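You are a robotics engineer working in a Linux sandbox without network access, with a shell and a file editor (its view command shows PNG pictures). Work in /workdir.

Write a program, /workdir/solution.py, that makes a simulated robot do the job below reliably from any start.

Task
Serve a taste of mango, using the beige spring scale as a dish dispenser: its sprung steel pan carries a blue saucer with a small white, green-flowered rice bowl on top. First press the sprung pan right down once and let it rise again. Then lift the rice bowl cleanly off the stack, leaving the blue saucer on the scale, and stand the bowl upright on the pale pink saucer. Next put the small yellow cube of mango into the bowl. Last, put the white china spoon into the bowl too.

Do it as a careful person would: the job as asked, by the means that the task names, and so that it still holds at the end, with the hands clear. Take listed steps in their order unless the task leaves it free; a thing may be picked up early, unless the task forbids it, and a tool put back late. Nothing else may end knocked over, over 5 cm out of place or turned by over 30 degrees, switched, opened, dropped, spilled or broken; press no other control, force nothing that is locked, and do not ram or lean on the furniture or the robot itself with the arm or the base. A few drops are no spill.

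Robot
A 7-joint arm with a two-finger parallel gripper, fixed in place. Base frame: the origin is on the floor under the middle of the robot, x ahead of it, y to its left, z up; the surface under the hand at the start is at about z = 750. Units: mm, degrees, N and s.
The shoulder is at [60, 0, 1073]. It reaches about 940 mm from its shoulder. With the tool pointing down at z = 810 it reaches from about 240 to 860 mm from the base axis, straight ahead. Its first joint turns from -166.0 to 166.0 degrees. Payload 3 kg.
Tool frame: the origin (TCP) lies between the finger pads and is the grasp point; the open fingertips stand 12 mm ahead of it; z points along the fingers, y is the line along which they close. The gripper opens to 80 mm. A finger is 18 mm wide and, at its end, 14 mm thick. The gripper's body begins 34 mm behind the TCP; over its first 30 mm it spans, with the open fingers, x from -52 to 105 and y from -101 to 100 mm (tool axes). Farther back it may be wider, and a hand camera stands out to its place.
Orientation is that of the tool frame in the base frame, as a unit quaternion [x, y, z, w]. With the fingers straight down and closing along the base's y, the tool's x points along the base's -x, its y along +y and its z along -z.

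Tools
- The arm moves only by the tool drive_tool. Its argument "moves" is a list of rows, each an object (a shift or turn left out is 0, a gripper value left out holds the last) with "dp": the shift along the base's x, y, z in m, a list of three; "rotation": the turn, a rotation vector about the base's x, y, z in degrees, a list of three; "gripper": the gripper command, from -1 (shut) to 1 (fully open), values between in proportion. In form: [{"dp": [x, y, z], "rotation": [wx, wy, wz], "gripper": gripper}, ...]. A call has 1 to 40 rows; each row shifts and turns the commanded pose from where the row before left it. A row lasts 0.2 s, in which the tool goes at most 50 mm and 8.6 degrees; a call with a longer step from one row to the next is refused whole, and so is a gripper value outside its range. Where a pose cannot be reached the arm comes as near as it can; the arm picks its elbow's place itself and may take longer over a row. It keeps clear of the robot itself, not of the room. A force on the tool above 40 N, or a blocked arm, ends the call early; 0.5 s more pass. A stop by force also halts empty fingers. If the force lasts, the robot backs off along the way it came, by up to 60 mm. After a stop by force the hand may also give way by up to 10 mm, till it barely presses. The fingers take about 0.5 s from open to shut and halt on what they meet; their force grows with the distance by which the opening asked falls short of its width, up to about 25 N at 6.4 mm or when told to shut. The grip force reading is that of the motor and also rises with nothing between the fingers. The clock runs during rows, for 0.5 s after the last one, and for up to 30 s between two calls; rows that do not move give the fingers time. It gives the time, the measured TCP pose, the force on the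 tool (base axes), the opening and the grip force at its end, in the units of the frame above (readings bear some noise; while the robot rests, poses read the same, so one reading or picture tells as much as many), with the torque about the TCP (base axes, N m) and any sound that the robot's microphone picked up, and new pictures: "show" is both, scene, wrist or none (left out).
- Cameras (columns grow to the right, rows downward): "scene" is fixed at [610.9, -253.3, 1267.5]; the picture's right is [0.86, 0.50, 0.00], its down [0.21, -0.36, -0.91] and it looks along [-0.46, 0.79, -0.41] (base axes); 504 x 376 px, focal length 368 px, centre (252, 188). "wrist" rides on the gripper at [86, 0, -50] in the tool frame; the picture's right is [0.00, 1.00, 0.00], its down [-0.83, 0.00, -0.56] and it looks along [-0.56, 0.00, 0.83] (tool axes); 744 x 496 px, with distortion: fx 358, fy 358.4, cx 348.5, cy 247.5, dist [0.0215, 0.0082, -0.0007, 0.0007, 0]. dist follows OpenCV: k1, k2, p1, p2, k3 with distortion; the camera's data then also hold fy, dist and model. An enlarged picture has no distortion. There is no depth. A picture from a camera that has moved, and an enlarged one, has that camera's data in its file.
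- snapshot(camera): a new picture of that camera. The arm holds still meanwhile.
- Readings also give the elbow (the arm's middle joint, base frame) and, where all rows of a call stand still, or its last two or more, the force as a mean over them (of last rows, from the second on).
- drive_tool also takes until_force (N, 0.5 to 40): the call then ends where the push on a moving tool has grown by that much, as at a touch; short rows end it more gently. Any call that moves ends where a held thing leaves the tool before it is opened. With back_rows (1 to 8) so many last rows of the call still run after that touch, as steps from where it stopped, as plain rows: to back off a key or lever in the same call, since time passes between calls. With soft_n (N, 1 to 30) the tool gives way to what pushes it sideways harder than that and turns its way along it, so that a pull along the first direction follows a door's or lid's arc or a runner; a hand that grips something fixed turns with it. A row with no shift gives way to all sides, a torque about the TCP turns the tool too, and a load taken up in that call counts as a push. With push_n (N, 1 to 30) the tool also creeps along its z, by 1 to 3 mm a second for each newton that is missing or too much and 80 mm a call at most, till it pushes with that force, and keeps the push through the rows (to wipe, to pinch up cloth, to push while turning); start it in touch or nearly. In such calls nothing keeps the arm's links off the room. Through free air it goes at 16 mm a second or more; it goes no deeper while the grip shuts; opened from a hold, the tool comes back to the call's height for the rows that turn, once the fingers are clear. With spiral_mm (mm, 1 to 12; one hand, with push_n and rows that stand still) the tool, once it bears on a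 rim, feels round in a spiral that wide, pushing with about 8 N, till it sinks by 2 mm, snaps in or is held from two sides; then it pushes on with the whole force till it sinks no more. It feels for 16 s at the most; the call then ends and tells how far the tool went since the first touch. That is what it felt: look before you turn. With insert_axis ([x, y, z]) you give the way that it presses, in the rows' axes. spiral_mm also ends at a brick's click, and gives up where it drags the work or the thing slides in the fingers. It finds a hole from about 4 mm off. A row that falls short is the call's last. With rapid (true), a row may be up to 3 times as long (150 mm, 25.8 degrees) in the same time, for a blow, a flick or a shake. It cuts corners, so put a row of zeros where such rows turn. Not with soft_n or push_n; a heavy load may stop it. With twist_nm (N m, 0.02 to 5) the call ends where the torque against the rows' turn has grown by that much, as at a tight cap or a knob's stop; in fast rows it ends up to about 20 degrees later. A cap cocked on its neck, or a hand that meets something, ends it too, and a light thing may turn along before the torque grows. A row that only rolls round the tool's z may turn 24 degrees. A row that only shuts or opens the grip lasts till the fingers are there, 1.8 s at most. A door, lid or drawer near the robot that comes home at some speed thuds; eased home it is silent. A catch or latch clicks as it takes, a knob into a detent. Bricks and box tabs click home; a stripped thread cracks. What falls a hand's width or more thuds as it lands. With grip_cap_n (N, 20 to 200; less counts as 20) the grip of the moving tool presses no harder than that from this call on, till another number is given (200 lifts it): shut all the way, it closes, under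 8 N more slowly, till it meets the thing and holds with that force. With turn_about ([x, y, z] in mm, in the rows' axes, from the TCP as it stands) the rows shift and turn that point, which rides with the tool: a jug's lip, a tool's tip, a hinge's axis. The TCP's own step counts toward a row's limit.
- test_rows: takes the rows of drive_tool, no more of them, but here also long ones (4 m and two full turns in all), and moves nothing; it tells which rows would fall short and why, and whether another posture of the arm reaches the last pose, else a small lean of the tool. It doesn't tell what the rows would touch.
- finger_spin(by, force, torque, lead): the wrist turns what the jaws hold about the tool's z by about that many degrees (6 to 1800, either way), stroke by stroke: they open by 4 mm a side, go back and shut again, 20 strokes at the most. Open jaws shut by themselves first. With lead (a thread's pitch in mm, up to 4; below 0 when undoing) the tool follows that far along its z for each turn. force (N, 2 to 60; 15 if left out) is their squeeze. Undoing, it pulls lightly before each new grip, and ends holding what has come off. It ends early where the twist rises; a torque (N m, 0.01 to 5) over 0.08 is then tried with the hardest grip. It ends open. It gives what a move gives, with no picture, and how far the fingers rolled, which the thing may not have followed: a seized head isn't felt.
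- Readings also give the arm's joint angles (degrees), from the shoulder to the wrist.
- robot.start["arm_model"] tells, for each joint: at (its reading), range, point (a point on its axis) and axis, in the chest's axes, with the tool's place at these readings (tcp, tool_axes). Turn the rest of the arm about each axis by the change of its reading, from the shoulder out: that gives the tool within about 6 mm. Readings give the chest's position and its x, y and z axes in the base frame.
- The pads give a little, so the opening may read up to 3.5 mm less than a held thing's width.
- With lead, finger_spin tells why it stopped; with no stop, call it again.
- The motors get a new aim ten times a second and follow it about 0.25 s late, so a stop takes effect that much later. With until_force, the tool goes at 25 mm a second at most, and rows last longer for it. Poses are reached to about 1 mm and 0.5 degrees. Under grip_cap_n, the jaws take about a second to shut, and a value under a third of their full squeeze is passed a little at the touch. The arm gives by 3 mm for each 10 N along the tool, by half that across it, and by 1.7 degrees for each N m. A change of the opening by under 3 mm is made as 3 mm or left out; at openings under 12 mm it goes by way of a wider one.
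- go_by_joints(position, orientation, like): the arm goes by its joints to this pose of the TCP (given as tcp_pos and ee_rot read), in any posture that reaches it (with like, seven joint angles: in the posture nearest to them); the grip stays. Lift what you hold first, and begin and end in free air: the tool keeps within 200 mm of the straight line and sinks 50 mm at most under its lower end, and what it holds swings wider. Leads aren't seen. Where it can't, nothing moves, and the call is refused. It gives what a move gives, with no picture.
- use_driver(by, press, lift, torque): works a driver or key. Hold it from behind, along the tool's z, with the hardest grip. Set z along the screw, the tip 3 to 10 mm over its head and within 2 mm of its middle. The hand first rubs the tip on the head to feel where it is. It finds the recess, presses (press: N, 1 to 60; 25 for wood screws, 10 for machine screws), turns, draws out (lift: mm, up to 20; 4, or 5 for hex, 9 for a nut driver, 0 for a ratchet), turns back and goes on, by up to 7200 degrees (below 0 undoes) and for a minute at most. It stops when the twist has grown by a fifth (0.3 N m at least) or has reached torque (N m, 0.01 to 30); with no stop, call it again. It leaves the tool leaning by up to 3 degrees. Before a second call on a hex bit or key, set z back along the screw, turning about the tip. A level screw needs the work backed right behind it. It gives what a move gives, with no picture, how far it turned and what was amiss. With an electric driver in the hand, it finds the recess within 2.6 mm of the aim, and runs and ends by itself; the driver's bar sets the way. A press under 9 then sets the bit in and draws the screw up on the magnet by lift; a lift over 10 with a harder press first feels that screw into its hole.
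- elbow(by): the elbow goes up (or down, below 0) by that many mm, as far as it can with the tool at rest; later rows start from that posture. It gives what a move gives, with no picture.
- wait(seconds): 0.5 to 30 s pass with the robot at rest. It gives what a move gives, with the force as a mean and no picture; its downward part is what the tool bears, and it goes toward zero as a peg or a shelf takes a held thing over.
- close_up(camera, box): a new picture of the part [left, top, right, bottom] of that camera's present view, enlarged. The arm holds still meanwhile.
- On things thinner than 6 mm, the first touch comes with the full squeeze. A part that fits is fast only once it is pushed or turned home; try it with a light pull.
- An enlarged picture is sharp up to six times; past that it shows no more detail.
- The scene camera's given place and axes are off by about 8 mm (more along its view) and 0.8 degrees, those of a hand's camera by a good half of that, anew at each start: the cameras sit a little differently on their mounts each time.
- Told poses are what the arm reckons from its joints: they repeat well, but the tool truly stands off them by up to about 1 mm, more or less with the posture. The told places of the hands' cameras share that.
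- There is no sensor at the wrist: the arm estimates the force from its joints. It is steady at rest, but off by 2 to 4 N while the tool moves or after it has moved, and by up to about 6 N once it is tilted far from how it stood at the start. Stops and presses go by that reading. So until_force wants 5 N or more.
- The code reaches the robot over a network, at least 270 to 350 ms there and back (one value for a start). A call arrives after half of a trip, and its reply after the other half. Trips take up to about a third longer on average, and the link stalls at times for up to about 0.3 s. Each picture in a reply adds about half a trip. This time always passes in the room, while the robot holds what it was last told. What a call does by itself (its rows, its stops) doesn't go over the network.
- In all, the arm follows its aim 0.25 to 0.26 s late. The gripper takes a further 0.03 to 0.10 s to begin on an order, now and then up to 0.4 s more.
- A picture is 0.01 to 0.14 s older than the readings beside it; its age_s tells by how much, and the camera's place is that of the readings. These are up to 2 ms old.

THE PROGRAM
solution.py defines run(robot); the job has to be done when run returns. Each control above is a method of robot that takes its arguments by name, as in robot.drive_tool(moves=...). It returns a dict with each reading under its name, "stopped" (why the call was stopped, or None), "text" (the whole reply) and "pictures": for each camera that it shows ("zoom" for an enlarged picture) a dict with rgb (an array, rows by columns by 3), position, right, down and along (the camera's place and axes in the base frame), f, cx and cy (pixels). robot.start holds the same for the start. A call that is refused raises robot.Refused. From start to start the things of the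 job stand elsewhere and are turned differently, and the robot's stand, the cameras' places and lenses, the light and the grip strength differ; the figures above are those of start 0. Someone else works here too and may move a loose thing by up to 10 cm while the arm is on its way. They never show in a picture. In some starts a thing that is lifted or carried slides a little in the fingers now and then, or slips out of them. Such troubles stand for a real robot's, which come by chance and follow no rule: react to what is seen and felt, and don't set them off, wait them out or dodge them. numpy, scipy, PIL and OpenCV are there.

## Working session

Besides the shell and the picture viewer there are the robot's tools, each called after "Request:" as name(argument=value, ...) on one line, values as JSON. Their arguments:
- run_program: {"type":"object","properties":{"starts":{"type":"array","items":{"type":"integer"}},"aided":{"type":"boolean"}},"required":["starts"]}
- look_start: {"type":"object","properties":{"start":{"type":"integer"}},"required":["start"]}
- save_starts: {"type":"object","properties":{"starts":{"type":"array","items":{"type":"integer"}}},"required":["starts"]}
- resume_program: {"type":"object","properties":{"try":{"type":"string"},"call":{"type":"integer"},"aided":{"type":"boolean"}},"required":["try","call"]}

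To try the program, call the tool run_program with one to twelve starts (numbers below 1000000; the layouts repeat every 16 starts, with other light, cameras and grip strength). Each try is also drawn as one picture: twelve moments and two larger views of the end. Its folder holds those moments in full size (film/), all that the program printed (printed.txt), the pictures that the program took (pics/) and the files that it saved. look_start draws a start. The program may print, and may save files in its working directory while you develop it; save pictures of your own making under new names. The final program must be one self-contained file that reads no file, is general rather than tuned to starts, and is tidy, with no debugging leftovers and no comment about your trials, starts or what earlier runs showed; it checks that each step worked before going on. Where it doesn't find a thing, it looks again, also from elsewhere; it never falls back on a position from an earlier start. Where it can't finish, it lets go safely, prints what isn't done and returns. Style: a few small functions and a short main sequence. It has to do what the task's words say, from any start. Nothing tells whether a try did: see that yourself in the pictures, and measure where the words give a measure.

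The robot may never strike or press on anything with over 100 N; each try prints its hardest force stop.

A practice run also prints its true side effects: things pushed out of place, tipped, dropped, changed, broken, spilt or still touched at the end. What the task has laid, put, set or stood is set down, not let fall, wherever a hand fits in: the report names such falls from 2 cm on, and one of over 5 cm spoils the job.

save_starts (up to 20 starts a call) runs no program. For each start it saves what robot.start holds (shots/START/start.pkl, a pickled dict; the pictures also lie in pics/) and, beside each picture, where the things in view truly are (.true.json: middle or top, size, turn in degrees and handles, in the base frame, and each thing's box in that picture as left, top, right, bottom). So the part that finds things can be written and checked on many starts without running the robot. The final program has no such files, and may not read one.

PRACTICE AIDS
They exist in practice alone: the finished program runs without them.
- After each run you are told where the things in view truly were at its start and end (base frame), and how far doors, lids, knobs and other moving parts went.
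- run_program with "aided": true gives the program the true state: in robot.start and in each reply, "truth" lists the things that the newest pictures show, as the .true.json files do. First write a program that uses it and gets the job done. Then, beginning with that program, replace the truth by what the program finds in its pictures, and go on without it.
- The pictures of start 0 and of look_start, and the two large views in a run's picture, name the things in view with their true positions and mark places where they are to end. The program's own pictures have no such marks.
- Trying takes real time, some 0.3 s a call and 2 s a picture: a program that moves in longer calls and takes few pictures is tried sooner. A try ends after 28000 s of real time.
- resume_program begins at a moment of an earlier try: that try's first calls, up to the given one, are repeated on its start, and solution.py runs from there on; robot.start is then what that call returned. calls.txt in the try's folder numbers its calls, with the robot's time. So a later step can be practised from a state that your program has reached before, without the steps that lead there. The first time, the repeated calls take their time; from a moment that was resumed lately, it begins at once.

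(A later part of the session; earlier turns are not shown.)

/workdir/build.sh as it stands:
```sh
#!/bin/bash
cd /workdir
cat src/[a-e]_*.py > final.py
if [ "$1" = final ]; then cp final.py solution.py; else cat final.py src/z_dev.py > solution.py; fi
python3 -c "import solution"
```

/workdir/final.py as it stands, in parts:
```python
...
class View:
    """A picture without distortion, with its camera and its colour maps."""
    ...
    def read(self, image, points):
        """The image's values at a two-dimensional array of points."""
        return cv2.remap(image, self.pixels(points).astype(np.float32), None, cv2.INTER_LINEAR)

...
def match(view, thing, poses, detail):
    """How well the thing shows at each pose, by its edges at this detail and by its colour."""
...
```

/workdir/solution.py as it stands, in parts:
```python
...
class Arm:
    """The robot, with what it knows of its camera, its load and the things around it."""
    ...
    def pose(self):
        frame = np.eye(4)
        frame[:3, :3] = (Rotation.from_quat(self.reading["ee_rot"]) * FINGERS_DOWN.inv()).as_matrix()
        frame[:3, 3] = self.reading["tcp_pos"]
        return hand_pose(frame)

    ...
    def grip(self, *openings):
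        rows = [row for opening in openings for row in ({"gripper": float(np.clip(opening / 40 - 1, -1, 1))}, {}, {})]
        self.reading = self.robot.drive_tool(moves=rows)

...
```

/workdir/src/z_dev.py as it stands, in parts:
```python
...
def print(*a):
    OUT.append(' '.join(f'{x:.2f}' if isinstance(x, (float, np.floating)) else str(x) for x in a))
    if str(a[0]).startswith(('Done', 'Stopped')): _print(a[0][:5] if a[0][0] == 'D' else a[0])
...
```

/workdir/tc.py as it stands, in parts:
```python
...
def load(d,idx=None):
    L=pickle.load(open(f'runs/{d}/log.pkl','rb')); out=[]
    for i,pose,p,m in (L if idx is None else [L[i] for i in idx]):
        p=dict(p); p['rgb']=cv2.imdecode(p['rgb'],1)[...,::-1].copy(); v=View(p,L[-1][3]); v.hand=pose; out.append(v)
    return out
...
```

View /workdir/v/a.png

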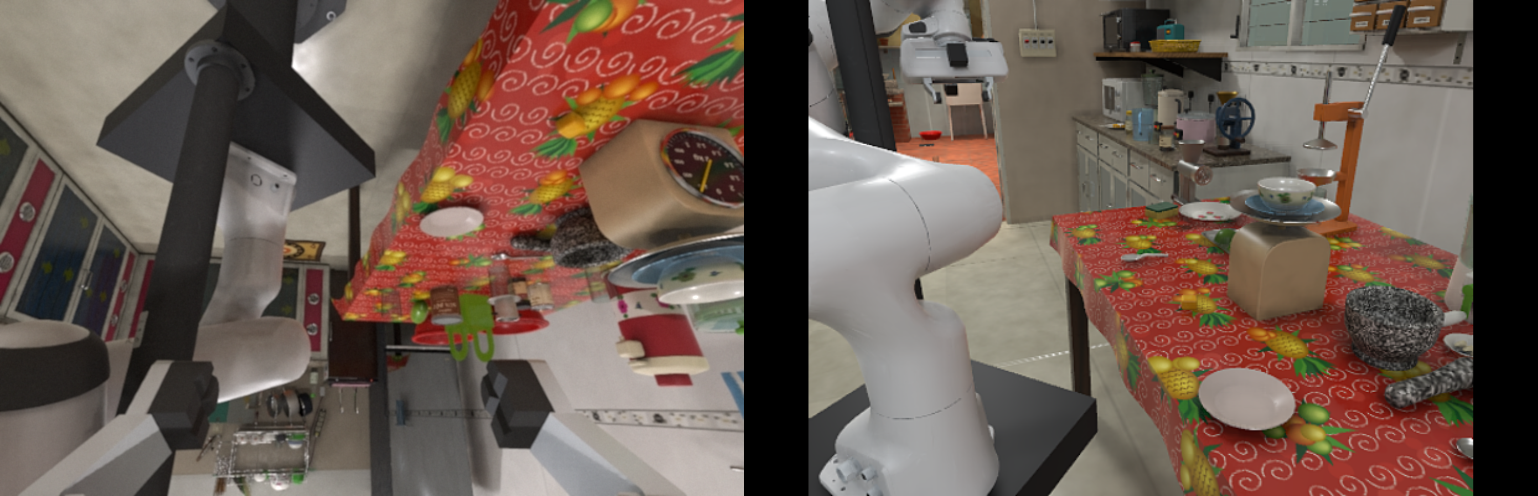

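```bash
cd /workdir; python3 - <<'E'
import json,pickle,numpy as np
from tc import *
def ray(v,p): 
    d=np.r_[(np.array(p)-v.middle)/v.f,1]@v.axes; return v.position,d/np.linalg.norm(d)
j=json.load(open('runs/037_start9008/pics/023_wrist.json')); j={k:(np.array(x) if isinstance(x,list) else x) for k,x in j.items()}; j['rgb']=np.zeros((496,744,3),np.uint8); w=View(j)
o,d=ray(w,(222,68)); print('base', (o+d*(742-o[2])/d[2]).round(), 'cam',o)
for p in ((205,150),(185,250),(160,350)):
    o,d=ray(w,p); print(p,[ (o+d*t).round() for t in (250,300,350,400)])
s=pickle.load(open('shots/9008/start.pkl','rb')); v=View(s['pictures']['scene'])
for p in ((47,87),(27,0)):
    o,d=ray(v,p); print(p,[ (o+d*t).round() for t in (700,750,800,850)])
E
```

```text
base [-168.  176.  742.] cam [-339.5  510.6 1161.5]
(205, 150) [array([-248.,  333., 1012.]), array([-229.,  297.,  982.]), array([-211.,  262.,  952.]), array([-193.,  226.,  922.])]
(185, 250) [array([-232.,  305., 1068.]), array([-211.,  264., 1049.]), array([-189.,  223., 1030.]), array([-168.,  182., 1012.])]
(160, 350) [array([-227.,  290., 1128.]), array([-204.,  246., 1121.]), array([-181.,  202., 1114.]), array([-159.,  158., 1107.])]
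(47, 87) [array([ -64.,   93., 1162.]), array([-104.,  123., 1157.]), array([-144.,  153., 1151.]), array([-183.,  183., 1146.])]
(27, 0) [array([ -68.,   93., 1287.]), array([-108.,  123., 1290.]), array([-148.,  152., 1294.]), array([-188.,  182., 1297.])]/workdir/final.py:120: RuntimeWarning: invalid value encountered in divide
  "white": ramp(saturation, 0.42, 0.27) * ramp(value / self.light, 0.45, 0.75),
/workdir/final.py:123: RuntimeWarning: invalid value encountered in divide
  "cloth": vivid * ramp(value / self.light, 0.1, 0.25),
```

```bash
cd /workdir; ./build.sh final; cat >> solution.py <<'E'

def run(robot):
    arm = Arm(robot)
    def show(n): r = arm.reading; print(n, r['clock'], r['finger_gap'], r['gripper_force'], r['ft_force'])
    show('start'); print(arm.pose.round(1))
    for o in (27.8, 27.6, 27.4):
        arm.grip(o + 5, o); show(o)
        if arm.reading['gripper_force'] > 8: print(arm.reading['text']); break
    robot.snapshot(camera='wrist')
E
```

```text
(no output)
```

Request:
resume_program(try="026_start8007", call=88, aided=true)

```text
start 8007: the program ran to its end; ended at 217 s after 4 calls; force stops 0; side effects: mango piece1 is still touched; picture: runs/038_start8007/film.png
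truly, at the start (base frame, mm): spring scale pan middle [389.0, 672.0, 951.0], slid to 2.2 (shut 0.0, open 22.0); green-flowered rice bowl middle [389.0, 672.0, 979.0], turned -135.0 degrees; melamine saucer middle [487.0, 298.0, 761.0], turned 89.0 degrees; mango piece middle [142.0, 713.0, 762.0], turned 6.0 degrees; china spoon middle [53.0, 675.0, 757.0], turned -76.0 degrees; melamine saucer middle [389.0, 672.0, 958.0], turned -135.0 degrees
truly, at the end (base frame, mm): spring scale pan middle [389.0, 672.0, 952.0], slid to 0.6 (shut 0.0, open 22.0); green-flowered rice bowl middle [490.0, 302.0, 782.0], turned -128.0 degrees; melamine saucer middle [488.0, 298.0, 761.0], turned 88.0 degrees; mango piece middle [142.0, 713.0, 762.0], turned 7.0 degrees; china spoon middle [53.0, 675.0, 757.0], turned -76.0 degrees; melamine saucer middle [389.0, 672.0, 960.0], turned -135.0 degrees; spring scale middle [389.0, 672.0, 833.0], turned -135.0 degrees; small steel tray middle [226.0, 962.0, 757.0], turned -135.0 degrees
truly, parts that move: spring scale pan slides from 0 (shut) to 22 (open) mm: 2.2 at the start, 0.6 to 22 on the way, 0.6 at the end; spring scale needle turns from 0 (shut) to 360 (open) degrees: 35.2 at the start, 10 to 356.4 on the way, 10 at the end; salad spinner crank turns from 0 (shut) to 360 (open) degrees: 0 at the start, 0 to 0 on the way, 0 at the end
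start 204.5 27.6 1.0 [-0.4, 0.8, -1.1]
[ 1.401e+02  7.131e+02  7.720e+02  1.872e+02  4.000e-01 -2.000e-01]
27.8 207.0 28.1 0.4 [-0.5, 0.8, -1.2]
27.6 214.0 28.1 0.1 [-0.5, 0.9, -1.0]
27.4 216.4 27.8 3.3 [-0.5, 0.9, -0.9]
```

```bash
cd /workdir; cat > solution.py <<'E'
def run(robot):
    r = robot.start; print('READ', r['clock'], r['finger_gap'], r['gripper_force'])
E
```

```text
(no output)
```

Request:
resume_program(try="026_start8007", call=89, aided=true)

```text
start 8007: the program ran to its end; ended at 212 s after 0 calls; force stops 0; side effects: mango piece1 is still touched; picture: runs/039_start8007/film.png
truly, at the start (base frame, mm): spring scale pan middle [389.0, 672.0, 951.0], slid to 2.2 (shut 0.0, open 22.0); green-flowered rice bowl middle [389.0, 672.0, 979.0], turned -135.0 degrees; melamine saucer middle [487.0, 298.0, 761.0], turned 89.0 degrees; mango piece middle [142.0, 713.0, 762.0], turned 6.0 degrees; china spoon middle [53.0, 675.0, 757.0], turned -76.0 degrees; melamine saucer middle [389.0, 672.0, 958.0], turned -135.0 degrees
truly, at the end (base frame, mm): spring scale pan middle [389.0, 672.0, 952.0], slid to 0.6 (shut 0.0, open 22.0); green-flowered rice bowl middle [490.0, 302.0, 782.0], turned -128.0 degrees; melamine saucer middle [488.0, 298.0, 761.0], turned 88.0 degrees; mango piece middle [142.0, 713.0, 762.0], turned 7.0 degrees; china spoon middle [53.0, 675.0, 757.0], turned -76.0 degrees; melamine saucer middle [389.0, 672.0, 960.0], turned -135.0 degrees; spring scale middle [389.0, 672.0, 833.0], turned -135.0 degrees; small steel tray middle [226.0, 962.0, 757.0], turned -135.0 degrees
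truly, parts that move: spring scale pan slides from 0 (shut) to 22 (open) mm: 2.2 at the start, 0.6 to 2.2 on the way, 0.6 at the end
READ 211.4 28.1 0.8
```

Request:
resume_program(try="026_start8007", call=90, aided=true)

```text
start 8007: the program ran to its end; ended at 214 s after 0 calls; force stops 0; side effects: mango piece1 is still touched; picture: runs/040_start8007/film.png
truly, at the start (base frame, mm): spring scale pan middle [389.0, 672.0, 951.0], slid to 2.2 (shut 0.0, open 22.0); green-flowered rice bowl middle [389.0, 672.0, 979.0], turned -135.0 degrees; melamine saucer middle [487.0, 298.0, 761.0], turned 89.0 degrees; mango piece middle [142.0, 713.0, 762.0], turned 6.0 degrees; china spoon middle [53.0, 675.0, 757.0], turned -76.0 degrees; melamine saucer middle [389.0, 672.0, 958.0], turned -135.0 degrees
truly, at the end (base frame, mm): spring scale pan middle [389.0, 672.0, 952.0], slid to 0.6 (shut 0.0, open 22.0); green-flowered rice bowl middle [490.0, 302.0, 782.0], turned -128.0 degrees; melamine saucer middle [488.0, 298.0, 761.0], turned 88.0 degrees; mango piece middle [142.0, 713.0, 762.0], turned 7.0 degrees; china spoon middle [53.0, 675.0, 757.0], turned -76.0 degrees; melamine saucer middle [389.0, 672.0, 960.0], turned -135.0 degrees; spring scale middle [389.0, 672.0, 833.0], turned -135.0 degrees; small steel tray middle [226.0, 962.0, 757.0], turned -135.0 degrees
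truly, parts that move: spring scale pan slides from 0 (shut) to 22 (open) mm: 2.2 at the start, 0.6 to 2.2 on the way, 0.6 at the end
READ 213.9 27.4 1.7
```

Request:
resume_program(try="026_start8007", call=91, aided=true)

```text
start 8007: the program ran to its end; ended at 216 s after 0 calls; force stops 0; side effects: mango piece1 broken; picture: runs/041_start8007/film.png
truly, at the start (base frame, mm): spring scale pan middle [389.0, 672.0, 951.0], slid to 2.2 (shut 0.0, open 22.0); green-flowered rice bowl middle [389.0, 672.0, 979.0], turned -135.0 degrees; melamine saucer middle [487.0, 298.0, 761.0], turned 89.0 degrees; mango piece middle [142.0, 713.0, 762.0], turned 6.0 degrees; china spoon middle [53.0, 675.0, 757.0], turned -76.0 degrees; melamine saucer middle [389.0, 672.0, 958.0], turned -135.0 degrees
truly, at the end (base frame, mm): spring scale pan middle [389.0, 672.0, 952.0], slid to 0.6 (shut 0.0, open 22.0); green-flowered rice bowl middle [490.0, 302.0, 782.0], turned -128.0 degrees; melamine saucer middle [488.0, 298.0, 761.0], turned 88.0 degrees; mango piece middle [142.0, 714.0, 762.0], turned 7.0 degrees; china spoon middle [53.0, 675.0, 757.0], turned -76.0 degrees; melamine saucer middle [389.0, 672.0, 960.0], turned -135.0 degrees; spring scale middle [389.0, 672.0, 833.0], turned -135.0 degrees; small steel tray middle [226.0, 962.0, 757.0], turned -135.0 degrees
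truly, parts that move: spring scale pan slides from 0 (shut) to 22 (open) mm: 2.2 at the start, 0.6 to 2.2 on the way, 0.6 at the end
READ 216.3 27.6 0.0
```

```bash
cd /workdir; python3 - <<'E'
import glob,re
for f in sorted(glob.glob('runs/02[2-8]_start*/out.txt')):
    L=open(f).read().split('\n'); seq=[]; out=[]
    for l in L:
        m=re.match(r'grip ([\d.]+): ([\d.]+) ([\d.]+)',l)
        if m and 22.05<float(m[1])<32.7: seq.append(m.groups())
        else:
            if len(seq)>1: out.append(seq)
            seq=[]
    for s in out: print(f.split('/')[1], ' | '.join(' '.join(x) for x in s[-4:]))
E
./build.sh final; cat >> solution.py <<'E'

def run(robot):
    arm = Arm(robot)
    for o in (28.6, 28.2, 28.0, 27.8, 27.7, 27.6, 27.5):
        for _ in range(4):
            t = arm.reading['clock']; arm.grip(o + 5, o); t = arm.reading['clock'] - t
            rs = [arm.reading] + [robot.wait(seconds=0.5) for _ in range(4)]; arm.reading = rs[-1]
            print(o, round(t, 1), [r['finger_gap'] for r in rs], [r['gripper_force'] for r in rs])
E
```

```text
022_start49 32.4 32.3 0.1 | 32.2 32.3 0.0 | 32.0 32.3 0.1 | 31.8 31.9 2.1
022_start52 28.4 28.3 0.1 | 28.2 28.3 0.0 | 28.0 28.3 0.1 | 27.8 28.1 1.9
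022_start53 28.0 28.1 0.1 | 27.8 28.1 0.2 | 27.6 28.1 0.0 | 27.4 27.8 2.7
022_start54 28.0 27.9 0.2 | 27.8 27.9 0.1 | 27.6 27.9 0.1 | 27.4 27.9 3.0
022_start55 28.4 28.5 0.1 | 28.2 28.5 0.1 | 28.0 28.5 0.1 | 27.8 28.1 2.6
022_start56 31.8 32.1 0.0 | 31.6 32.1 0.1 | 31.4 31.5 1.4 | 31.2 30.4 5.3
022_start57 28.2 28.1 0.1 | 28.0 28.1 0.1 | 27.8 28.1 0.1 | 27.6 27.8 3.0
022_start58 28.0 28.0 0.1 | 27.8 28.0 0.1 | 27.6 28.0 0.0 | 27.4 27.8 1.7
022_start61 28.0 28.0 0.8 | 27.8 28.0 0.2 | 27.6 28.0 0.2 | 27.4 28.0 1.6
022_start63 32.0 32.0 0.1 | 31.8 32.0 0.0 | 31.6 32.0 0.2 | 31.4 31.7 1.7
022_start64 28.4 28.3 0.1 | 28.2 28.3 0.0 | 28.0 28.3 0.0 | 27.8 27.9 2.4
022_start66 28.0 28.1 0.2 | 27.8 28.1 0.1 | 27.6 28.1 0.1 | 27.4 27.9 1.7
024_start0 28.0 28.0 0.6 | 27.8 28.0 0.2 | 27.6 28.0 0.0 | 27.4 28.0 2.7
024_start2 25.6 25.7 0.7 | 25.4 25.7 0.0 | 25.2 25.7 0.0 | 25.0 25.7 1.6
024_start5 28.0 28.1 0.1 | 27.8 28.1 0.2 | 27.6 28.1 0.1 | 27.4 28.1 1.7
025_start13 28.0 28.1 0.1 | 27.8 28.1 0.0 | 27.6 28.1 0.1 | 27.4 27.6 1.5
025_start13 28.0 28.1 1.0 | 27.8 28.1 0.3 | 27.6 28.1 0.2 | 27.4 27.4 2.0
025_start4 28.4 28.4 0.1 | 28.2 28.4 0.2 | 28.0 28.4 0.0 | 27.8 28.1 2.6
025_start4 28.0 28.1 0.0 | 27.8 28.1 0.0 | 27.6 28.1 0.0 | 27.4 27.7 3.1
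025_start9 28.0 28.1 0.6 | 27.8 28.1 0.4 | 27.6 28.1 0.0 | 27.4 27.9 2.5
025_start9 28.0 28.1 0.1 | 27.8 28.1 0.1 | 27.6 28.1 0.1 | 27.4 27.7 1.6
028_start7006 28.0 28.1 0.4 | 27.8 28.1 0.3 | 27.6 28.1 0.0 | 27.4 27.7 3.5
```

Request:
resume_program(try="026_start8007", call=88, aided=true)

```text
start 8007: the program ran to its end; ended at 422 s after 140 calls; force stops 0; side effects: mango piece1 is still touched; picture: runs/042_start8007/film.png
truly, at the start (base frame, mm): spring scale pan middle [389.0, 672.0, 951.0], slid to 2.2 (shut 0.0, open 22.0); green-flowered rice bowl middle [389.0, 672.0, 979.0], turned -135.0 degrees; melamine saucer middle [487.0, 298.0, 761.0], turned 89.0 degrees; mango piece middle [142.0, 713.0, 762.0], turned 6.0 degrees; china spoon middle [53.0, 675.0, 757.0], turned -76.0 degrees; melamine saucer middle [389.0, 672.0, 958.0], turned -135.0 degrees
truly, at the end (base frame, mm): spring scale pan middle [389.0, 672.0, 952.0], slid to 0.6 (shut 0.0, open 22.0); green-flowered rice bowl middle [490.0, 302.0, 782.0], turned -128.0 degrees; melamine saucer middle [488.0, 298.0, 761.0], turned 88.0 degrees; mango piece middle [142.0, 713.0, 762.0], turned 7.0 degrees; china spoon middle [53.0, 675.0, 757.0], turned -76.0 degrees; melamine saucer middle [389.0, 672.0, 960.0], turned -135.0 degrees; spring scale middle [389.0, 672.0, 833.0], turned -135.0 degrees; small steel tray middle [226.0, 962.0, 757.0], turned -135.0 degrees
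truly, parts that move: spring scale pan slides from 0 (shut) to 22 (open) mm: 2.2 at the start, 0.6 to 2.2 on the way, 0.6 at the end
28.6 2.5 [28.8, 28.8, 28.8, 28.8, 28.8] [0.1, 0.0, 0.0, 0.1, 0.0]
28.6 2.5 [28.8, 28.8, 28.8, 28.8, 28.8] [0.1, 0.1, 0.1, 0.0, 0.1]
28.6 2.3 [28.8, 28.8, 28.8, 28.8, 28.8] [0.1, 0.1, 0.0, 0.0, 0.1]
28.6 2.4 [28.8, 28.8, 28.8, 28.8, 28.8] [0.1, 0.1, 0.0, 0.1, 0.1]
28.2 2.4 [28.1, 28.1, 28.1, 28.1, 28.1] [0.9, 1.1, 1.2, 0.8, 0.9]
28.2 2.4 [28.1, 28.1, 28.1, 28.1, 28.1] [0.5, 0.6, 0.2, 0.4, 0.5]
28.2 2.5 [28.1, 28.1, 28.1, 28.1, 28.1] [0.1, 0.1, 0.2, 0.0, 0.1]
28.2 2.3 [28.1, 28.1, 28.1, 28.1, 28.1] [0.1, 0.0, 0.0, 0.1, 0.1]
28.0 2.4 [28.1, 28.1, 28.1, 28.1, 28.1] [0.0, 0.1, 0.0, 0.1, 0.0]
28.0 2.4 [28.1, 28.1, 28.1, 28.1, 28.1] [0.1, 0.0, 0.1, 0.0, 0.0]
28.0 2.0 [28.1, 28.1, 28.1, 28.1, 28.1] [0.0, 0.0, 0.0, 0.0, 0.1]
28.0 2.4 [28.1, 28.1, 28.1, 28.1, 28.1] [0.0, 0.1, 0.1, 0.1, 0.0]
27.8 2.2 [28.1, 28.1, 28.1, 28.1, 28.1] [0.0, 0.1, 0.0, 0.1, 0.2]
27.8 2.4 [28.1, 28.1, 28.1, 28.1, 28.1] [0.1, 0.0, 0.1, 0.0, 0.0]
27.8 2.4 [28.1, 28.1, 28.1, 28.1, 28.1] [0.1, 0.0, 0.0, 0.2, 0.1]
27.8 2.4 [28.1, 28.1, 28.1, 28.1, 28.1] [0.0, 0.0, 0.0, 0.0, 0.0]
27.7 2.4 [28.1, 28.1, 28.1, 28.1, 28.1] [0.1, 0.0, 0.0, 0.0, 0.0]
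27.7 2.3 [28.1, 28.1, 28.1, 28.1, 28.1] [0.0, 0.0, 0.1, 0.0, 0.0]
27.7 2.4 [28.1, 28.1, 28.1, 28.1, 28.1] [0.0, 0.2, 0.1, 0.0, 0.1]
27.7 2.7 [28.1, 28.1, 28.1, 28.1, 28.1] [0.1, 0.0, 0.1, 0.0, 0.0]
27.6 2.4 [28.1, 28.1, 28.1, 28.1, 28.1] [0.1, 0.0, 0.0, 0.0, 0.1]
27.6 2.5 [28.1, 28.1, 28.1, 28.1, 28.1] [0.1, 0.1, 0.0, 0.1, 0.1]
27.6 2.0 [28.1, 28.1, 28.1, 28.1, 28.1] [0.1, 0.0, 0.0, 0.0, 0.0]
27.6 2.4 [28.1, 28.1, 28.1, 28.1, 28.1] [0.0, 0.1, 0.0, 0.0, 0.1]
27.5 2.5 [27.6, 27.6, 27.6, 27.8, 27.8] [2.6, 1.2, 2.3, 3.1, 2.7]
27.5 2.1 [28.1, 28.1, 28.1, 28.1, 28.1] [0.9, 0.5, 0.9, 1.0, 0.7]
27.5 2.4 [26.5, 26.5, 26.5, 26.5, 26.5] [5.8, 5.5, 5.8, 5.7, 6.0]
27.5 2.6 [27.8, 27.8, 27.8, 27.8, 27.8] [2.2, 2.8, 2.3, 2.2, 2.3]
```

```bash
cd /workdir; for d in 028_start7006 022_start55 022_start56 024_start2; do grep -E '^grip (2[3-9]|3[0-2])' runs/$d/out.txt | sed 's/grip //; s/://' | tr '\n' '|'; echo; echo; done; ls runs | tr '\n' ' ' | cut -c1-1500
```

```text
27.0 26.7 0.0|32.6 32.7 0.0|32.4 32.7 0.0|32.2 31.7 0.1|32.0 31.7 0.1|31.8 31.7 0.1|31.6 31.7 0.2|31.4 31.7 0.1|31.2 30.7 0.1|31.0 30.7 0.1|30.8 30.7 0.1|30.6 30.7 0.1|30.4 30.7 0.1|30.2 29.7 0.1|30.0 29.7 0.0|29.8 29.7 0.1|29.6 29.7 0.1|29.4 29.7 0.0|29.2 28.7 0.1|29.0 28.7 0.1|28.8 28.7 0.0|28.6 28.7 0.1|28.4 28.7 0.1|28.2 28.1 1.4|28.0 28.1 0.4|27.8 28.1 0.3|27.6 28.1 0.0|27.4 27.7 3.5|32.7 32.7 0.1|

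26.3 26.5 0.1|32.6 32.4 0.1|32.4 32.4 0.0|32.2 32.4 0.0|32.0 32.4 0.0|31.8 31.6 0.1|31.6 31.6 0.0|31.4 31.6 0.0|31.2 31.6 0.0|31.0 31.6 0.1|30.8 30.4 0.1|30.6 30.4 0.2|30.4 30.4 0.0|30.2 30.4 0.0|30.0 30.4 0.1|29.8 29.2 0.0|29.6 29.2 0.0|29.4 29.2 0.0|29.2 29.2 0.0|29.0 29.2 0.0|28.8 28.5 0.0|28.6 28.5 0.0|28.4 28.5 0.1|28.2 28.5 0.1|28.0 28.5 0.1|27.8 28.1 2.6|

27.0 27.0 0.0|32.6 33.0 0.0|32.4 32.1 0.1|32.2 32.1 0.1|32.0 32.1 0.1|31.8 32.1 0.0|31.6 32.1 0.1|31.4 31.5 1.4|31.2 30.4 5.3|

27.6 27.6 0.2|32.6 32.5 0.1|32.4 32.5 0.0|32.2 32.5 0.1|32.0 31.6 0.0|31.8 31.6 0.0|31.6 31.6 0.0|31.4 31.6 0.1|31.2 31.6 0.0|31.0 30.4 0.1|30.8 30.4 0.0|30.6 30.4 0.0|30.4 30.4 0.0|30.2 30.4 0.1|30.0 29.4 0.0|29.8 29.4 0.0|29.6 29.4 0.2|29.4 29.4 0.0|29.2 29.4 0.0|29.0 28.5 0.1|28.8 28.5 0.2|28.6 28.5 0.0|28.4 28.5 0.0|28.2 28.5 0.2|28.0 27.9 0.8|27.8 27.9 0.7|27.6 27.9 0.1|27.4 27.6 1.0|27.2 27.3 0.1|27.0 27.3 0.1|26.8 27.3 0.1|26.6 26.4 0.1|26.4 26.4 0.1|26.2 26.4 0.0|26.0 26.4 0.0|25.8 26.4 0.0|25.6 25.7 0.7|25.4 25.7 0.0|25.2 25.7 0.0|25.0 25.7 1.6|30.4 30.4 0.1|

002_start3 003_start7 004_start7 005_start16 005_start17 005_start18 005_start19 005_start21 005_start22 005_start23 005_start4 006_start10 006_start13 006_start24 006_start25 006_start27 006_start28 006_start30 006_start31 007_start13 007_start16 007_start17 007_start18 007_start21 007_start22 007_start23 007_start25 007_start28 007_start30 007_start31 007_start4 008_start12 008_start7 009_start12 009_start7 010_start0 010_start1 010_start12 010_start7 011_start12 011_start2 011_start3 011_start4 011_start5 011_start6 012_start12 012_start14 012_start2 012_start3 013_start2 013_start3 014_start32 014_start33 014_start36 014_start37 014_start38 014_start39 015_start40 015_start41 015_start42 015_start43 015_start45 015_start47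 016_start48 016_start50 016_start51 016_start59 016_start60 016_start62 017_start48 018_start48 019_start43 020_start32 021_start48 022_start49 022_start52 022_start53 022_start54 022_start55 022_start56 022_start57 022_start58 022_start61 022_start63 022_start64 022_start66 023_start5 023_start7 024_start0 024_start2 024_start5 025_start13 025_start4 025_start9 026_start1000 026_start10009 026_start11010 026_start12011 026_start2001 026_start3002 026_start4003 026_start5004 026_start6005 026_start7006 026_start8007 026_start9008 028_start7006 028_start9008 029_start7006 030_start7006 031_start9008 032_start10 032_start8007 032_start9008 034_start9008 035_start9008 036_start9008 037_start9008 038_start8007 039_start8007 040_start8007 041_start8007 042_s
```

```bash
cd /workdir; for d in 017_start48 018_start48 021_start48; do echo "== $d"; awk '/^def run\(robot\)/{n=NR} {l[NR]=$0} END{for(i=n;i<=NR;i++)print l[i]}' runs/$d/solution.py | head -32; head -c 900 runs/$d/printed.txt; done; grep -l grip_cap runs/*/solution.py | head
```

```text
== 017_start48
def run(robot):
    t=robot.start['clock']
    def call(tag, rows):
        nonlocal t
        r=robot.drive_tool(moves=rows); s=f"{tag}:{r['finger_gap']}/{r['gripper_force']}({r['clock']-t:.1f})"; t=r['clock']; return s
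    print(robot.start['tcp_pos'], robot.start['finger_gap'])
    for o in (27.1,26.7,26.3,25.9,25.5,25.0):
        out=[]
        for k in range(4):
            call('o',[g(36),{},{}])
            out.append(call(o,[g(o)])+' '+call('',[{}]))
        print(' | '.join(out))
[196.9, 539.7, 772.3] 48.6
27.1:26.5/5.2(1.3) :26.5/5.2(1.1) | 27.1:27.6/2.2(1.1) :27.3/2.4(1.1) | 27.1:26.5/5.1(1.4) :26.5/4.9(1.1) | 27.1:27.8/3.1(1.2) :27.8/2.9(1.1)
26.7:27.3/1.7(1.3) :27.3/1.1(1.1) | 26.7:27.3/2.0(1.3) :27.3/2.6(1.1) | 26.7:27.0/2.3(1.3) :27.0/2.2(1.0) | 26.7:26.8/0.1(1.8) :26.8/0.1(1.1)
26.3:26.8/0.0(1.3) :26.8/0.1(1.1) | 26.3:26.8/0.1(1.5) :26.8/0.1(1.1) | 26.3:26.8/0.1(1.3) :26.8/0.0(1.1) | 26.3:26.8/0.1(1.3) :26.8/0.1(1.1)
25.9:25.7/0.0(1.2) :25.7/0.1(1.1) | 25.9:25.7/0.0(1.3) :25.7/0.0(1.0) | 25.9:25.7/0.1(1.3) :25.7/0.1(1.1) | 25.9:25.7/0.1(1.1) :25.7/0.1(1.1)
25.5:25.7/0.1(1.3) :25.7/0.1(1.1) | 25.5:25.7/0.2(1.3) :25.7/0.2(1.1) | 25.5:25.7/0.1(1.3) :25.7/0.0(1.0) | 25.5:25.7/0.1(1.2) :25.7/0.1(1.1)
25.0:25.2/1.4(1.3) :25.2/1.8(1.0) | 25.0:25.5/0.2(5.9) :25.5/0.6(1.1) | 25.0:25.5/0.0(5.8) :25.5/0.0(1.1) | 25.0:25.5/0.0(1.1) :25.5/0.0(1.1)
== 018_start48
def run(robot):
    rnd=np.random.default_rng(1)
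    for o in (27.9,27.6,27.3,27.0,26.7):
        out=[]
        for k in range(14):
            t=robot.drive_tool(moves=[g(o+4.5+rnd.uniform(0,3)),{}])['clock']
            r=robot.drive_tool(moves=[g(o)]); out.append(f"{r['finger_gap']}/{r['gripper_force']}"+('*' if r['clock']-t>1.55 else ''))
        print(o,' '.join(out))
        if r['gripper_force']<0.4 and o<27.5: break
    robot.drive_tool(moves=[g(48),{}])
27.9 27.8/1.3 28.1/0.5 28.1/0.3 28.1/0.1 28.1/0.0 28.1/0.1 28.1/0.1 28.1/0.1 28.1/0.0 28.1/0.1 28.1/0.1 28.1/0.1 28.1/0.0 28.1/0.1
27.6 28.1/0.1 28.1/0.2 28.1/0.0 28.1/0.1 28.1/0.1 28.1/0.1 28.1/0.0 28.1/0.0 28.1/0.1 28.1/0.1 28.1/0.1 28.1/0.1 28.1/0.0 28.1/0.0
27.3 27.6/2.1 26.5/5.3 26.5/5.1 26.5/5.4 26.8/4.9 26.5/4.8 26.8/4.3 26.8/5.1 26.8/4.4 26.8/4.9 26.5/4.9 26.8/4.8 26.8/4.9 26.5/4.3
27.0 27.8/2.8 27.8/2.8 27.6/1.7 26.5/5.1 27.8/2.3 26.5/5.0 27.3/1.8 26.5/5.1 27.6/2.7 27.3/2.7 26.5/4.9 27.6/2.1 26.5/4.7 27.3/1.8
26.7 27.3/2.4 26.8/0.0* 26.8/0.1 26.8/0.0 26.8/0.1 26.8/0.1 26.8/0.1 26.8/0.2 26.8/0.1 26.8/0.1 26.8/0.1 26.8/0.1 26.8/0.0 26.8/0.1
== 021_start48
def run(robot):
    rnd=np.random.default_rng(3); out=[]
    for k in range(50):
        robot.drive_tool(moves=[g(40+rnd.uniform(0,8)),{}])
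        for o in np.arange(28.1+rnd.uniform(0,.2),24,-0.2):
            r=robot.drive_tool(moves=[g(o+5),{},{},g(o),{},{}]); f=r['gripper_force']
            if f>2.2 or f>0.9 and r['finger_gap']+f/3.6-o>0.55: break
        out.append(f"{o:.1f}:{f}/{robot.wait(seconds=0.5)['gripper_force']}")
        if o<26.3: break
    print(' '.join(out))
    robot.drive_tool(moves=[g(48),{}])
27.5:4.4/4.2 27.4:1.9/0.9 27.4:1.6/1.8 27.5:1.9/1.3 27.5:5.0/5.3 27.4:2.3/1.1 27.2:4.8/5.2 27.5:1.7/1.3 27.4:1.6/2.2 27.4:4.7/4.8 27.3:5.1/4.9 27.4:1.3/1.3 27.4:2.0/1.7 27.3:5.0/5.2 27.2:5.3/5.0 27.5:1.8/1.6 27.9:1.3/1.5 27.4:1.7/1.0 27.8:1.2/1.5 27.5:2.0/2.1 27.2:5.1/5.0 27.5:1.8/1.5 27.3:5.0/5.4 27.5:1.7/1.5 27.4:1.9/1.7 27.5:2.1/1.2 27.4:4.8/4.7 27.4:4.6/4.9 27.2:4.7/4.1 27.3:4.6/5.3 27.4:1.6/1.7 27.2:5.3/4.9 27.3:5.2/4.8 27.3:4.8/5.1 27.4:1.4/1.5 27.5:2.1/2.6 27.3:4.6/4.5 27.4:1.7/1.3 27.3:4.8/5.2 27.3:5.2/5.0 27.4:4.8/5.2 27.3:4.5/5.0 27.2:3.3/2.4 27.4:2.2/1.5 27.5:2.1/1.0 27.4:2.4/2.1 27.4:1.4/2.2 27.2:4.7/4.5 27.3:5.3/4.2 27.9:1.4/1.2
runs/004_start7/solution.py
```

```bash
cd /workdir; cat > exp_bite.py <<'E'
import numpy as np
def g(o, **k): return dict(gripper=float(o/40-1), **k)
def run(robot):
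    rnd=np.random.default_rng(SEED); w=28.1; e=[1e-5,0,0]
    def touch():
        nonlocal w
        o=w-0.2
        for _ in range(40):
            r=robot.drive_tool(moves=[g(o+5),{},{},g(o),{},{}], grip_cap_n=200)
            if r['gripper_force']>0.35 or r['finger_gap']-o>0.42: break
            o=min(o-0.1, r['finger_gap']-0.45)
        w=r['finger_gap']+r['gripper_force']/3.6
    V={'plain':lambda o:dict(moves=[g(o)],grip_cap_n=200),
       'cap':lambda o:dict(moves=[g(o)],grip_cap_n=20),
       'moving':lambda o:dict(moves=[g(o,dp=[0,0,2e-4]),dict(dp=[0,0,-2e-4])],grip_cap_n=200)}
    for k in range(45):
        n=list(V)[k%3]; o=w-1.4; w0=w
        t=robot.drive_tool(moves=[g(o+6),{},{}])['clock']
        r=robot.drive_tool(**V[n](o)); r2=robot.wait(seconds=1)
        touch()
        print(f"{n[0]} {r['finger_gap']-w0:.1f}/{r['gripper_force']}/{r2['gripper_force']} {r['clock']-t:.1f}s" + (f" DENT {w0:.1f}>{w:.1f}" if w<w0-0.5 else ''), end='\n' if k%3==2 else ' | ')
        if w<16: break
E
(echo SEED=1; cat exp_bite.py) > solution.py
```

```text
(no output)
```

Request:
resume_program(try="026_start8007", call=88, aided=true)

```text
start 8007: the program ran to its end; ended at 639 s after 225 calls; force stops 0; side effects: none; picture: runs/043_start8007/film.png
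truly, at the start (base frame, mm): spring scale pan middle [389.0, 672.0, 951.0], slid to 2.2 (shut 0.0, open 22.0); green-flowered rice bowl middle [389.0, 672.0, 979.0], turned -135.0 degrees; melamine saucer middle [487.0, 298.0, 761.0], turned 89.0 degrees; mango piece middle [142.0, 713.0, 762.0], turned 6.0 degrees; china spoon middle [53.0, 675.0, 757.0], turned -76.0 degrees; melamine saucer middle [389.0, 672.0, 958.0], turned -135.0 degrees
truly, at the end (base frame, mm): spring scale pan middle [389.0, 672.0, 952.0], slid to 0.6 (shut 0.0, open 22.0); green-flowered rice bowl middle [490.0, 302.0, 782.0], turned -128.0 degrees; melamine saucer middle [488.0, 298.0, 761.0], turned 88.0 degrees; mango piece middle [142.0, 714.0, 762.0], turned 7.0 degrees; china spoon middle [53.0, 675.0, 757.0], turned -76.0 degrees; melamine saucer middle [389.0, 672.0, 960.0], turned -135.0 degrees; spring scale middle [389.0, 672.0, 833.0], turned -135.0 degrees; small steel tray middle [226.0, 962.0, 757.0], turned -135.0 degrees
truly, parts that move: spring scale pan slides from 0 (shut) to 22 (open) mm: 2.2 at the start, 0.6 to 2.2 on the way, 0.6 at the end
p -1.9/6.3/6.5 1.3s | c -2.1/6.4/6.2 1.3s | m -2.1/6.7/5.9 1.6s
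p -2.1/6.3/6.1 1.4s | c -2.1/6.5/6.7 1.4s | m -2.1/6.8/6.5 1.2s
p -2.1/6.4/6.3 1.3s | c -1.3/2.2/2.2 1.1s | m -1.9/6.6/6.5 1.7s
p -2.1/5.2/6.3 1.0s | c -1.4/2.7/3.0 1.6s | m -1.9/6.0/6.6 1.3s
p -2.1/6.1/6.1 1.1s | c 0.9/0.1/2.8 1.0s | m -1.9/7.0/7.1 1.6s
p -2.1/6.4/6.6 1.5s | c -1.2/2.7/2.7 1.3s | m -1.9/6.6/5.9 1.4s
p -2.1/6.7/6.5 1.5s | c -1.2/2.6/3.1 1.3s | m -2.1/5.6/5.9 1.5s
p -2.1/6.4/6.3 1.5s | c -1.4/3.1/2.4 1.7s | m -1.9/6.1/6.2 1.4s
p -2.1/6.5/6.3 1.5s | c -1.2/3.5/3.0 1.8s | m -2.0/6.5/6.7 1.7s
p -2.1/6.7/6.1 1.2s | c -1.4/2.5/3.0 1.8s | m -1.9/6.4/6.2 1.3s
p -2.1/6.6/6.8 1.4s | c -1.2/2.8/3.8 1.8s | m -1.9/6.5/6.7 1.4s
p -2.2/6.5/6.0 1.5s | c -1.5/3.0/3.2 1.9s | m -1.9/6.0/5.9 1.6s
p -2.1/6.8/6.0 1.4s | c -0.9/2.6/3.0 1.3s | m -2.1/5.9/6.0 1.3s
p -2.1/6.5/6.1 1.4s | c -1.4/3.0/2.6 1.7s | m -1.9/6.4/6.7 1.3s
p -2.1/6.1/6.3 1.2s | c -0.9/4.2/2.6 1.3s | m -2.0/6.0/6.6 1.4s
```

```bash
cd /workdir; head -3 runs/018_start48/calls.txt; ls runs/018_start48; grep -n "" runs/016_start48/calls.txt | sed -n '48,70p' | tr '\n' ';'
python3 - <<'E'
s=open('/workdir/exp_bite.py').read()
s=s.replace("range(45)","range(90)").replace("""       'moving':lambda o:dict(moves=[g(o,dp=[0,0,2e-4]),dict(dp=[0,0,-2e-4])],grip_cap_n=200)}""","       }").replace("k%3]","k%2]").replace("k%3==2","k%6==5")
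s=s.replace("""{r['finger_gap']-w0:.1f}/{r['gripper_force']}/{r2['gripper_force']} {r['clock']-t:.1f}s""","""{r2['gripper_force']}""").replace("' | '","' '")
open('/workdir/exp_bite.py','w').write(s)
E
(echo SEED=1; cat exp_bite.py) > solution.py
```

```text
1 4.9 s drive_tool
2 5.2 s snapshot
3 10.0 s drive_tool
calls.txt
film.png
printed.txt
solution.py
48:48 123.7 s snapshot;49:49 126.0 s drive_tool;50:50 126.7 s test_rows;51:51 131.3 s drive_tool;52:52 131.7 s snapshot;53:53 133.9 s test_rows;54:54 135.0 s drive_tool;55:55 139.1 s drive_tool;56:56 141.3 s drive_tool;57:57 143.4 s drive_tool;58:58 145.7 s drive_tool;59:59 148.2 s drive_tool;60:60 150.4 s drive_tool;61:61 152.7 s drive_tool;62:62 154.8 s drive_tool;63:63 156.9 s drive_tool;64:64 159.3 s drive_tool;65:65 161.4 s drive_tool;66:66 164.2 s drive_tool;67:67 166.1 s drive_tool;68:68 167.2 s drive_tool;69:69 168.7 s drive_tool;70:70 169.3 s test_rows;
```

Request:
resume_program(try="016_start48", call=55, aided=true)

```text
refused: try: one of 032_start10, 032_start8007, 034_start9008, 035_start9008, 036_start9008, 037_start9008, 038_start8007, 039_start8007, 040_start8007, 041_start8007, 042_start8007, 043_start8007
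```

```bash
cd /workdir; cat > exp_bite2.py <<'E'

class _End(Exception): pass
def g(o, **k): return dict(gripper=float(o/40-1), **k)
def squeeze_lightly(arm):
    robot=arm.robot; w=32.8
    def touch():
        nonlocal w
        o=w-0.2
        for _ in range(60):
            r=robot.drive_tool(moves=[g(o+5),{},{},g(o),{},{}], grip_cap_n=20)
            if r['gripper_force']>0.9: break
            o=min(o-0.1, r['finger_gap']-0.6)
        w=min(w, r['finger_gap']+r['gripper_force']/3.3) if w<32.5 else r['finger_gap']+r['gripper_force']/3.3
        return r
    touch(); print('width', round(w,1)); out=[]
    for k in range(80):
        cap=(200,20)[k%2]; o=w-1.4
        robot.drive_tool(moves=[g(o+6),{},{}], grip_cap_n=cap)
        robot.drive_tool(moves=[g(o)]); r=robot.wait(seconds=0.5); s=f"{'pc'[k%2]}{r['gripper_force']:.0f}"
        if r['gripper_force']<0.9 or r['gripper_force']>8:
            w0=w; w=33; w=w0-0.3; touch(); s+=f' DENT({w0:.1f}>{w:.1f})'
        out.append(s)
        if w<17: break
    print(' '.join(out)); arm.grip(48); raise _End
_r=run
def run(robot):
    try: _r(robot)
    except _End: pass
E
./build.sh final; cat exp_bite2.py >> solution.py
```

```text
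(no output)
```

Request:
run_program(starts=[48,50,2], aided=true)

```text
start 48: the program ran to its end; ended at 528 s after 314 calls; force stops 0; side effects: mango piece1 broken; picture: runs/044_start48/film.png
truly, at the start (base frame, mm): spring scale pan middle [354.0, 636.0, 951.0], slid to 2.2 (shut 0.0, open 22.0); green-flowered rice bowl middle [354.0, 636.0, 979.0], turned -135.0 degrees; melamine saucer middle [379.0, 283.0, 761.0], turned 93.0 degrees; mango piece middle [199.0, 541.0, 762.0], turned -156.0 degrees; china spoon middle [11.0, 733.0, 757.0], turned -138.0 degrees; melamine saucer middle [354.0, 636.0, 958.0], turned -135.0 degrees
truly, at the end (base frame, mm): spring scale pan middle [354.0, 637.0, 952.0], slid to 0.6 (shut 0.0, open 22.0); green-flowered rice bowl middle [379.0, 283.0, 782.0], turned -135.0 degrees; melamine saucer middle [379.0, 283.0, 761.0], turned 93.0 degrees; mango piece middle [198.0, 540.0, 762.0], turned -156.0 degrees; melamine saucer middle [354.0, 637.0, 960.0], turned -135.0 degrees; spring scale middle [354.0, 637.0, 833.0], turned -135.0 degrees; stone mortar middle [566.0, 523.0, 798.0], turned -135.0 degrees
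truly, parts that move: spring scale pan slides from 0 (shut) to 22 (open) mm: 2.2 at the start, 0.6 to 22 on the way, 0.6 at the end; spring scale needle turns from 0 (shut) to 360 (open) degrees: 35.2 at the start, 35.2 to 35.2 on the way, 35.2 at the end; salad spinner crank turns from 0 (shut) to 360 (open) degrees: 0 at the start, 0 to 0 on the way, 0 at the end
width 27.9
p0 DENT(27.9>25.3) c20 DENT(25.3>23.8) p21 DENT(23.8>23.4) c5 p5 c6 p5 c5 p6 c5 p5 c5 p6 c5 p5 c6 p5 c5 p5 c5 p6 c5 p5 c5 p5 c6 p5 c5 p5 c5 p5 c5 p5 c5 p5 c5 p5 c4 p5 c5 p5 c5 p5 c5 p6 c5 p5 c5 p6 c6 p6 c5 p5 c5 p5 c5 p5 c5 p6 c5 p5 c6 p5 c5 p5 c6 p5 c5 p6 c5 p5 c5 p5 c5 p5 c4 p5 c5 p5 c5

start 50: the program ran to its end; ended at 478 s after 302 calls; force stops 0; side effects: none; picture: runs/044_start50/film.png
truly, at the start (base frame, mm): spring scale pan middle [318.0, 601.0, 951.0], slid to 2.2 (shut 0.0, open 22.0); green-flowered rice bowl middle [318.0, 601.0, 979.0], turned -135.0 degrees; melamine saucer middle [252.0, 309.0, 761.0], turned 69.0 degrees; mango piece middle [172.0, 651.0, 762.0], turned 54.0 degrees; china spoon middle [28.0, 529.0, 757.0], turned -9.0 degrees; melamine saucer middle [318.0, 601.0, 958.0], turned -135.0 degrees
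truly, at the end (base frame, mm): spring scale pan middle [318.0, 601.0, 952.0], slid to 0.6 (shut 0.0, open 22.0); mango piece middle [173.0, 654.0, 762.0], turned 29.0 degrees; china spoon middle [28.0, 529.0, 757.0], turned -9.0 degrees; melamine saucer middle [318.0, 601.0, 960.0], turned -135.0 degrees; spring scale needle middle [270.0, 644.0, 857.0], turned to 10.0 degrees (shut 0.0, open 360.0); spring scale middle [318.0, 601.0, 833.0], turned -135.0 degrees; orange half middle [182.0, 864.0, 771.0], turned -135.0 degrees; small steel tray middle [155.0, 891.0, 757.0], turned -135.0 degrees; stone mortar middle [530.0, 488.0, 798.0], turned -135.0 degrees
truly, parts that move: spring scale pan slides from 0 (shut) to 22 (open) mm: 2.2 at the start, 0.6 to 22 on the way, 0.6 at the end; spring scale needle turns from 0 (shut) to 360 (open) degrees: 35.2 at the start, 10 to 356.4 on the way, 10 at the end; salad spinner crank turns from 0 (shut) to 360 (open) degrees: 0 at the start, 0 to 0 on the way, 0 at the end
width 28.8
p3 c2 p3 c3 p3 c2 p3 c3 p3 c2 p3 c3 p3 c3 p3 c3 p3 c3 p3 c3 p3 c3 p2 c3 p3 c3 p2 c3 p3 c3 p2 c2 p3 c3 p3 c2 p2 c3 p3 c3 p2 c3 p3 c3 p3 c3 p2 c2 p3 c2 p3 c2 p3 c2 p2 c2 p2 c2 p3 c3 p3 c3 p3 c3 p3 c3 p3 c2 p3 c3 p3 c3 p3 c3 p3 c3 p3 c2 p2 c2

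start 2: the program ran to its end; ended at 533 s after 316 calls; force stops 0; side effects: mango piece1 broken; picture: runs/044_start2/film.png
truly, at the start (base frame, mm): spring scale pan middle [318.0, 601.0, 951.0], slid to 2.2 (shut 0.0, open 22.0); green-flowered rice bowl middle [318.0, 601.0, 979.0], turned -135.0 degrees; melamine saucer middle [252.0, 309.0, 761.0], turned 69.0 degrees; mango piece middle [173.0, 651.0, 762.0], turned 54.0 degrees; china spoon middle [28.0, 529.0, 757.0], turned -9.0 degrees; melamine saucer middle [318.0, 601.0, 958.0], turned -135.0 degrees
truly, at the end (base frame, mm): spring scale pan middle [318.0, 601.0, 952.0], slid to 0.6 (shut 0.0, open 22.0); green-flowered rice bowl middle [253.0, 311.0, 782.0], turned -125.0 degrees; melamine saucer middle [252.0, 309.0, 761.0], turned 69.0 degrees; mango piece middle [173.0, 652.0, 762.0], turned 29.0 degrees; china spoon middle [28.0, 529.0, 757.0], turned -9.0 degrees; melamine saucer middle [318.0, 601.0, 960.0], turned -135.0 degrees; spring scale middle [318.0, 601.0, 833.0], turned -135.0 degrees; orange half middle [182.0, 864.0, 771.0], turned -135.0 degrees; small steel tray middle [156.0, 891.0, 757.0], turned -135.0 degrees; stone mortar middle [530.0, 488.0, 798.0], turned -135.0 degrees
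truly, parts that move: spring scale pan slides from 0 (shut) to 22 (open) mm: 2.2 at the start, 0.6 to 22 on the way, 0.6 at the end; spring scale needle turns from 0 (shut) to 360 (open) degrees: 35.2 at the start, 9.9 to 35.2 on the way, 9.9 at the end; salad spinner crank turns from 0 (shut) to 360 (open) degrees: 0 at the start, 0 to 0 on the way, 0 at the end
width 28.1
p2 c2 p2 c2 p2 c2 p2 c2 p2 c2 p2 c2 p2 c2 p2 c2 p2 c2 p1 c2 p3 c1 p3 c2 p2 c2 p2 c3 p2 c3 p2 c2 p2 c2 p2 c2 p2 c2 p2 c2 p2 c2 p2 c2 p2 c2 p2 c2 p2 c2 p2 c2 p2 c2 p2 c3 p0 DENT(28.1>26.1) c1 p2 c2 p13 DENT(26.1>24.6) c2 p2 c15 DENT(24.6>23.2) p2 c2 p2 c2 p2 c2 p2 c2 p2 c2 p2 c2 p2 c3 p2 c2
```

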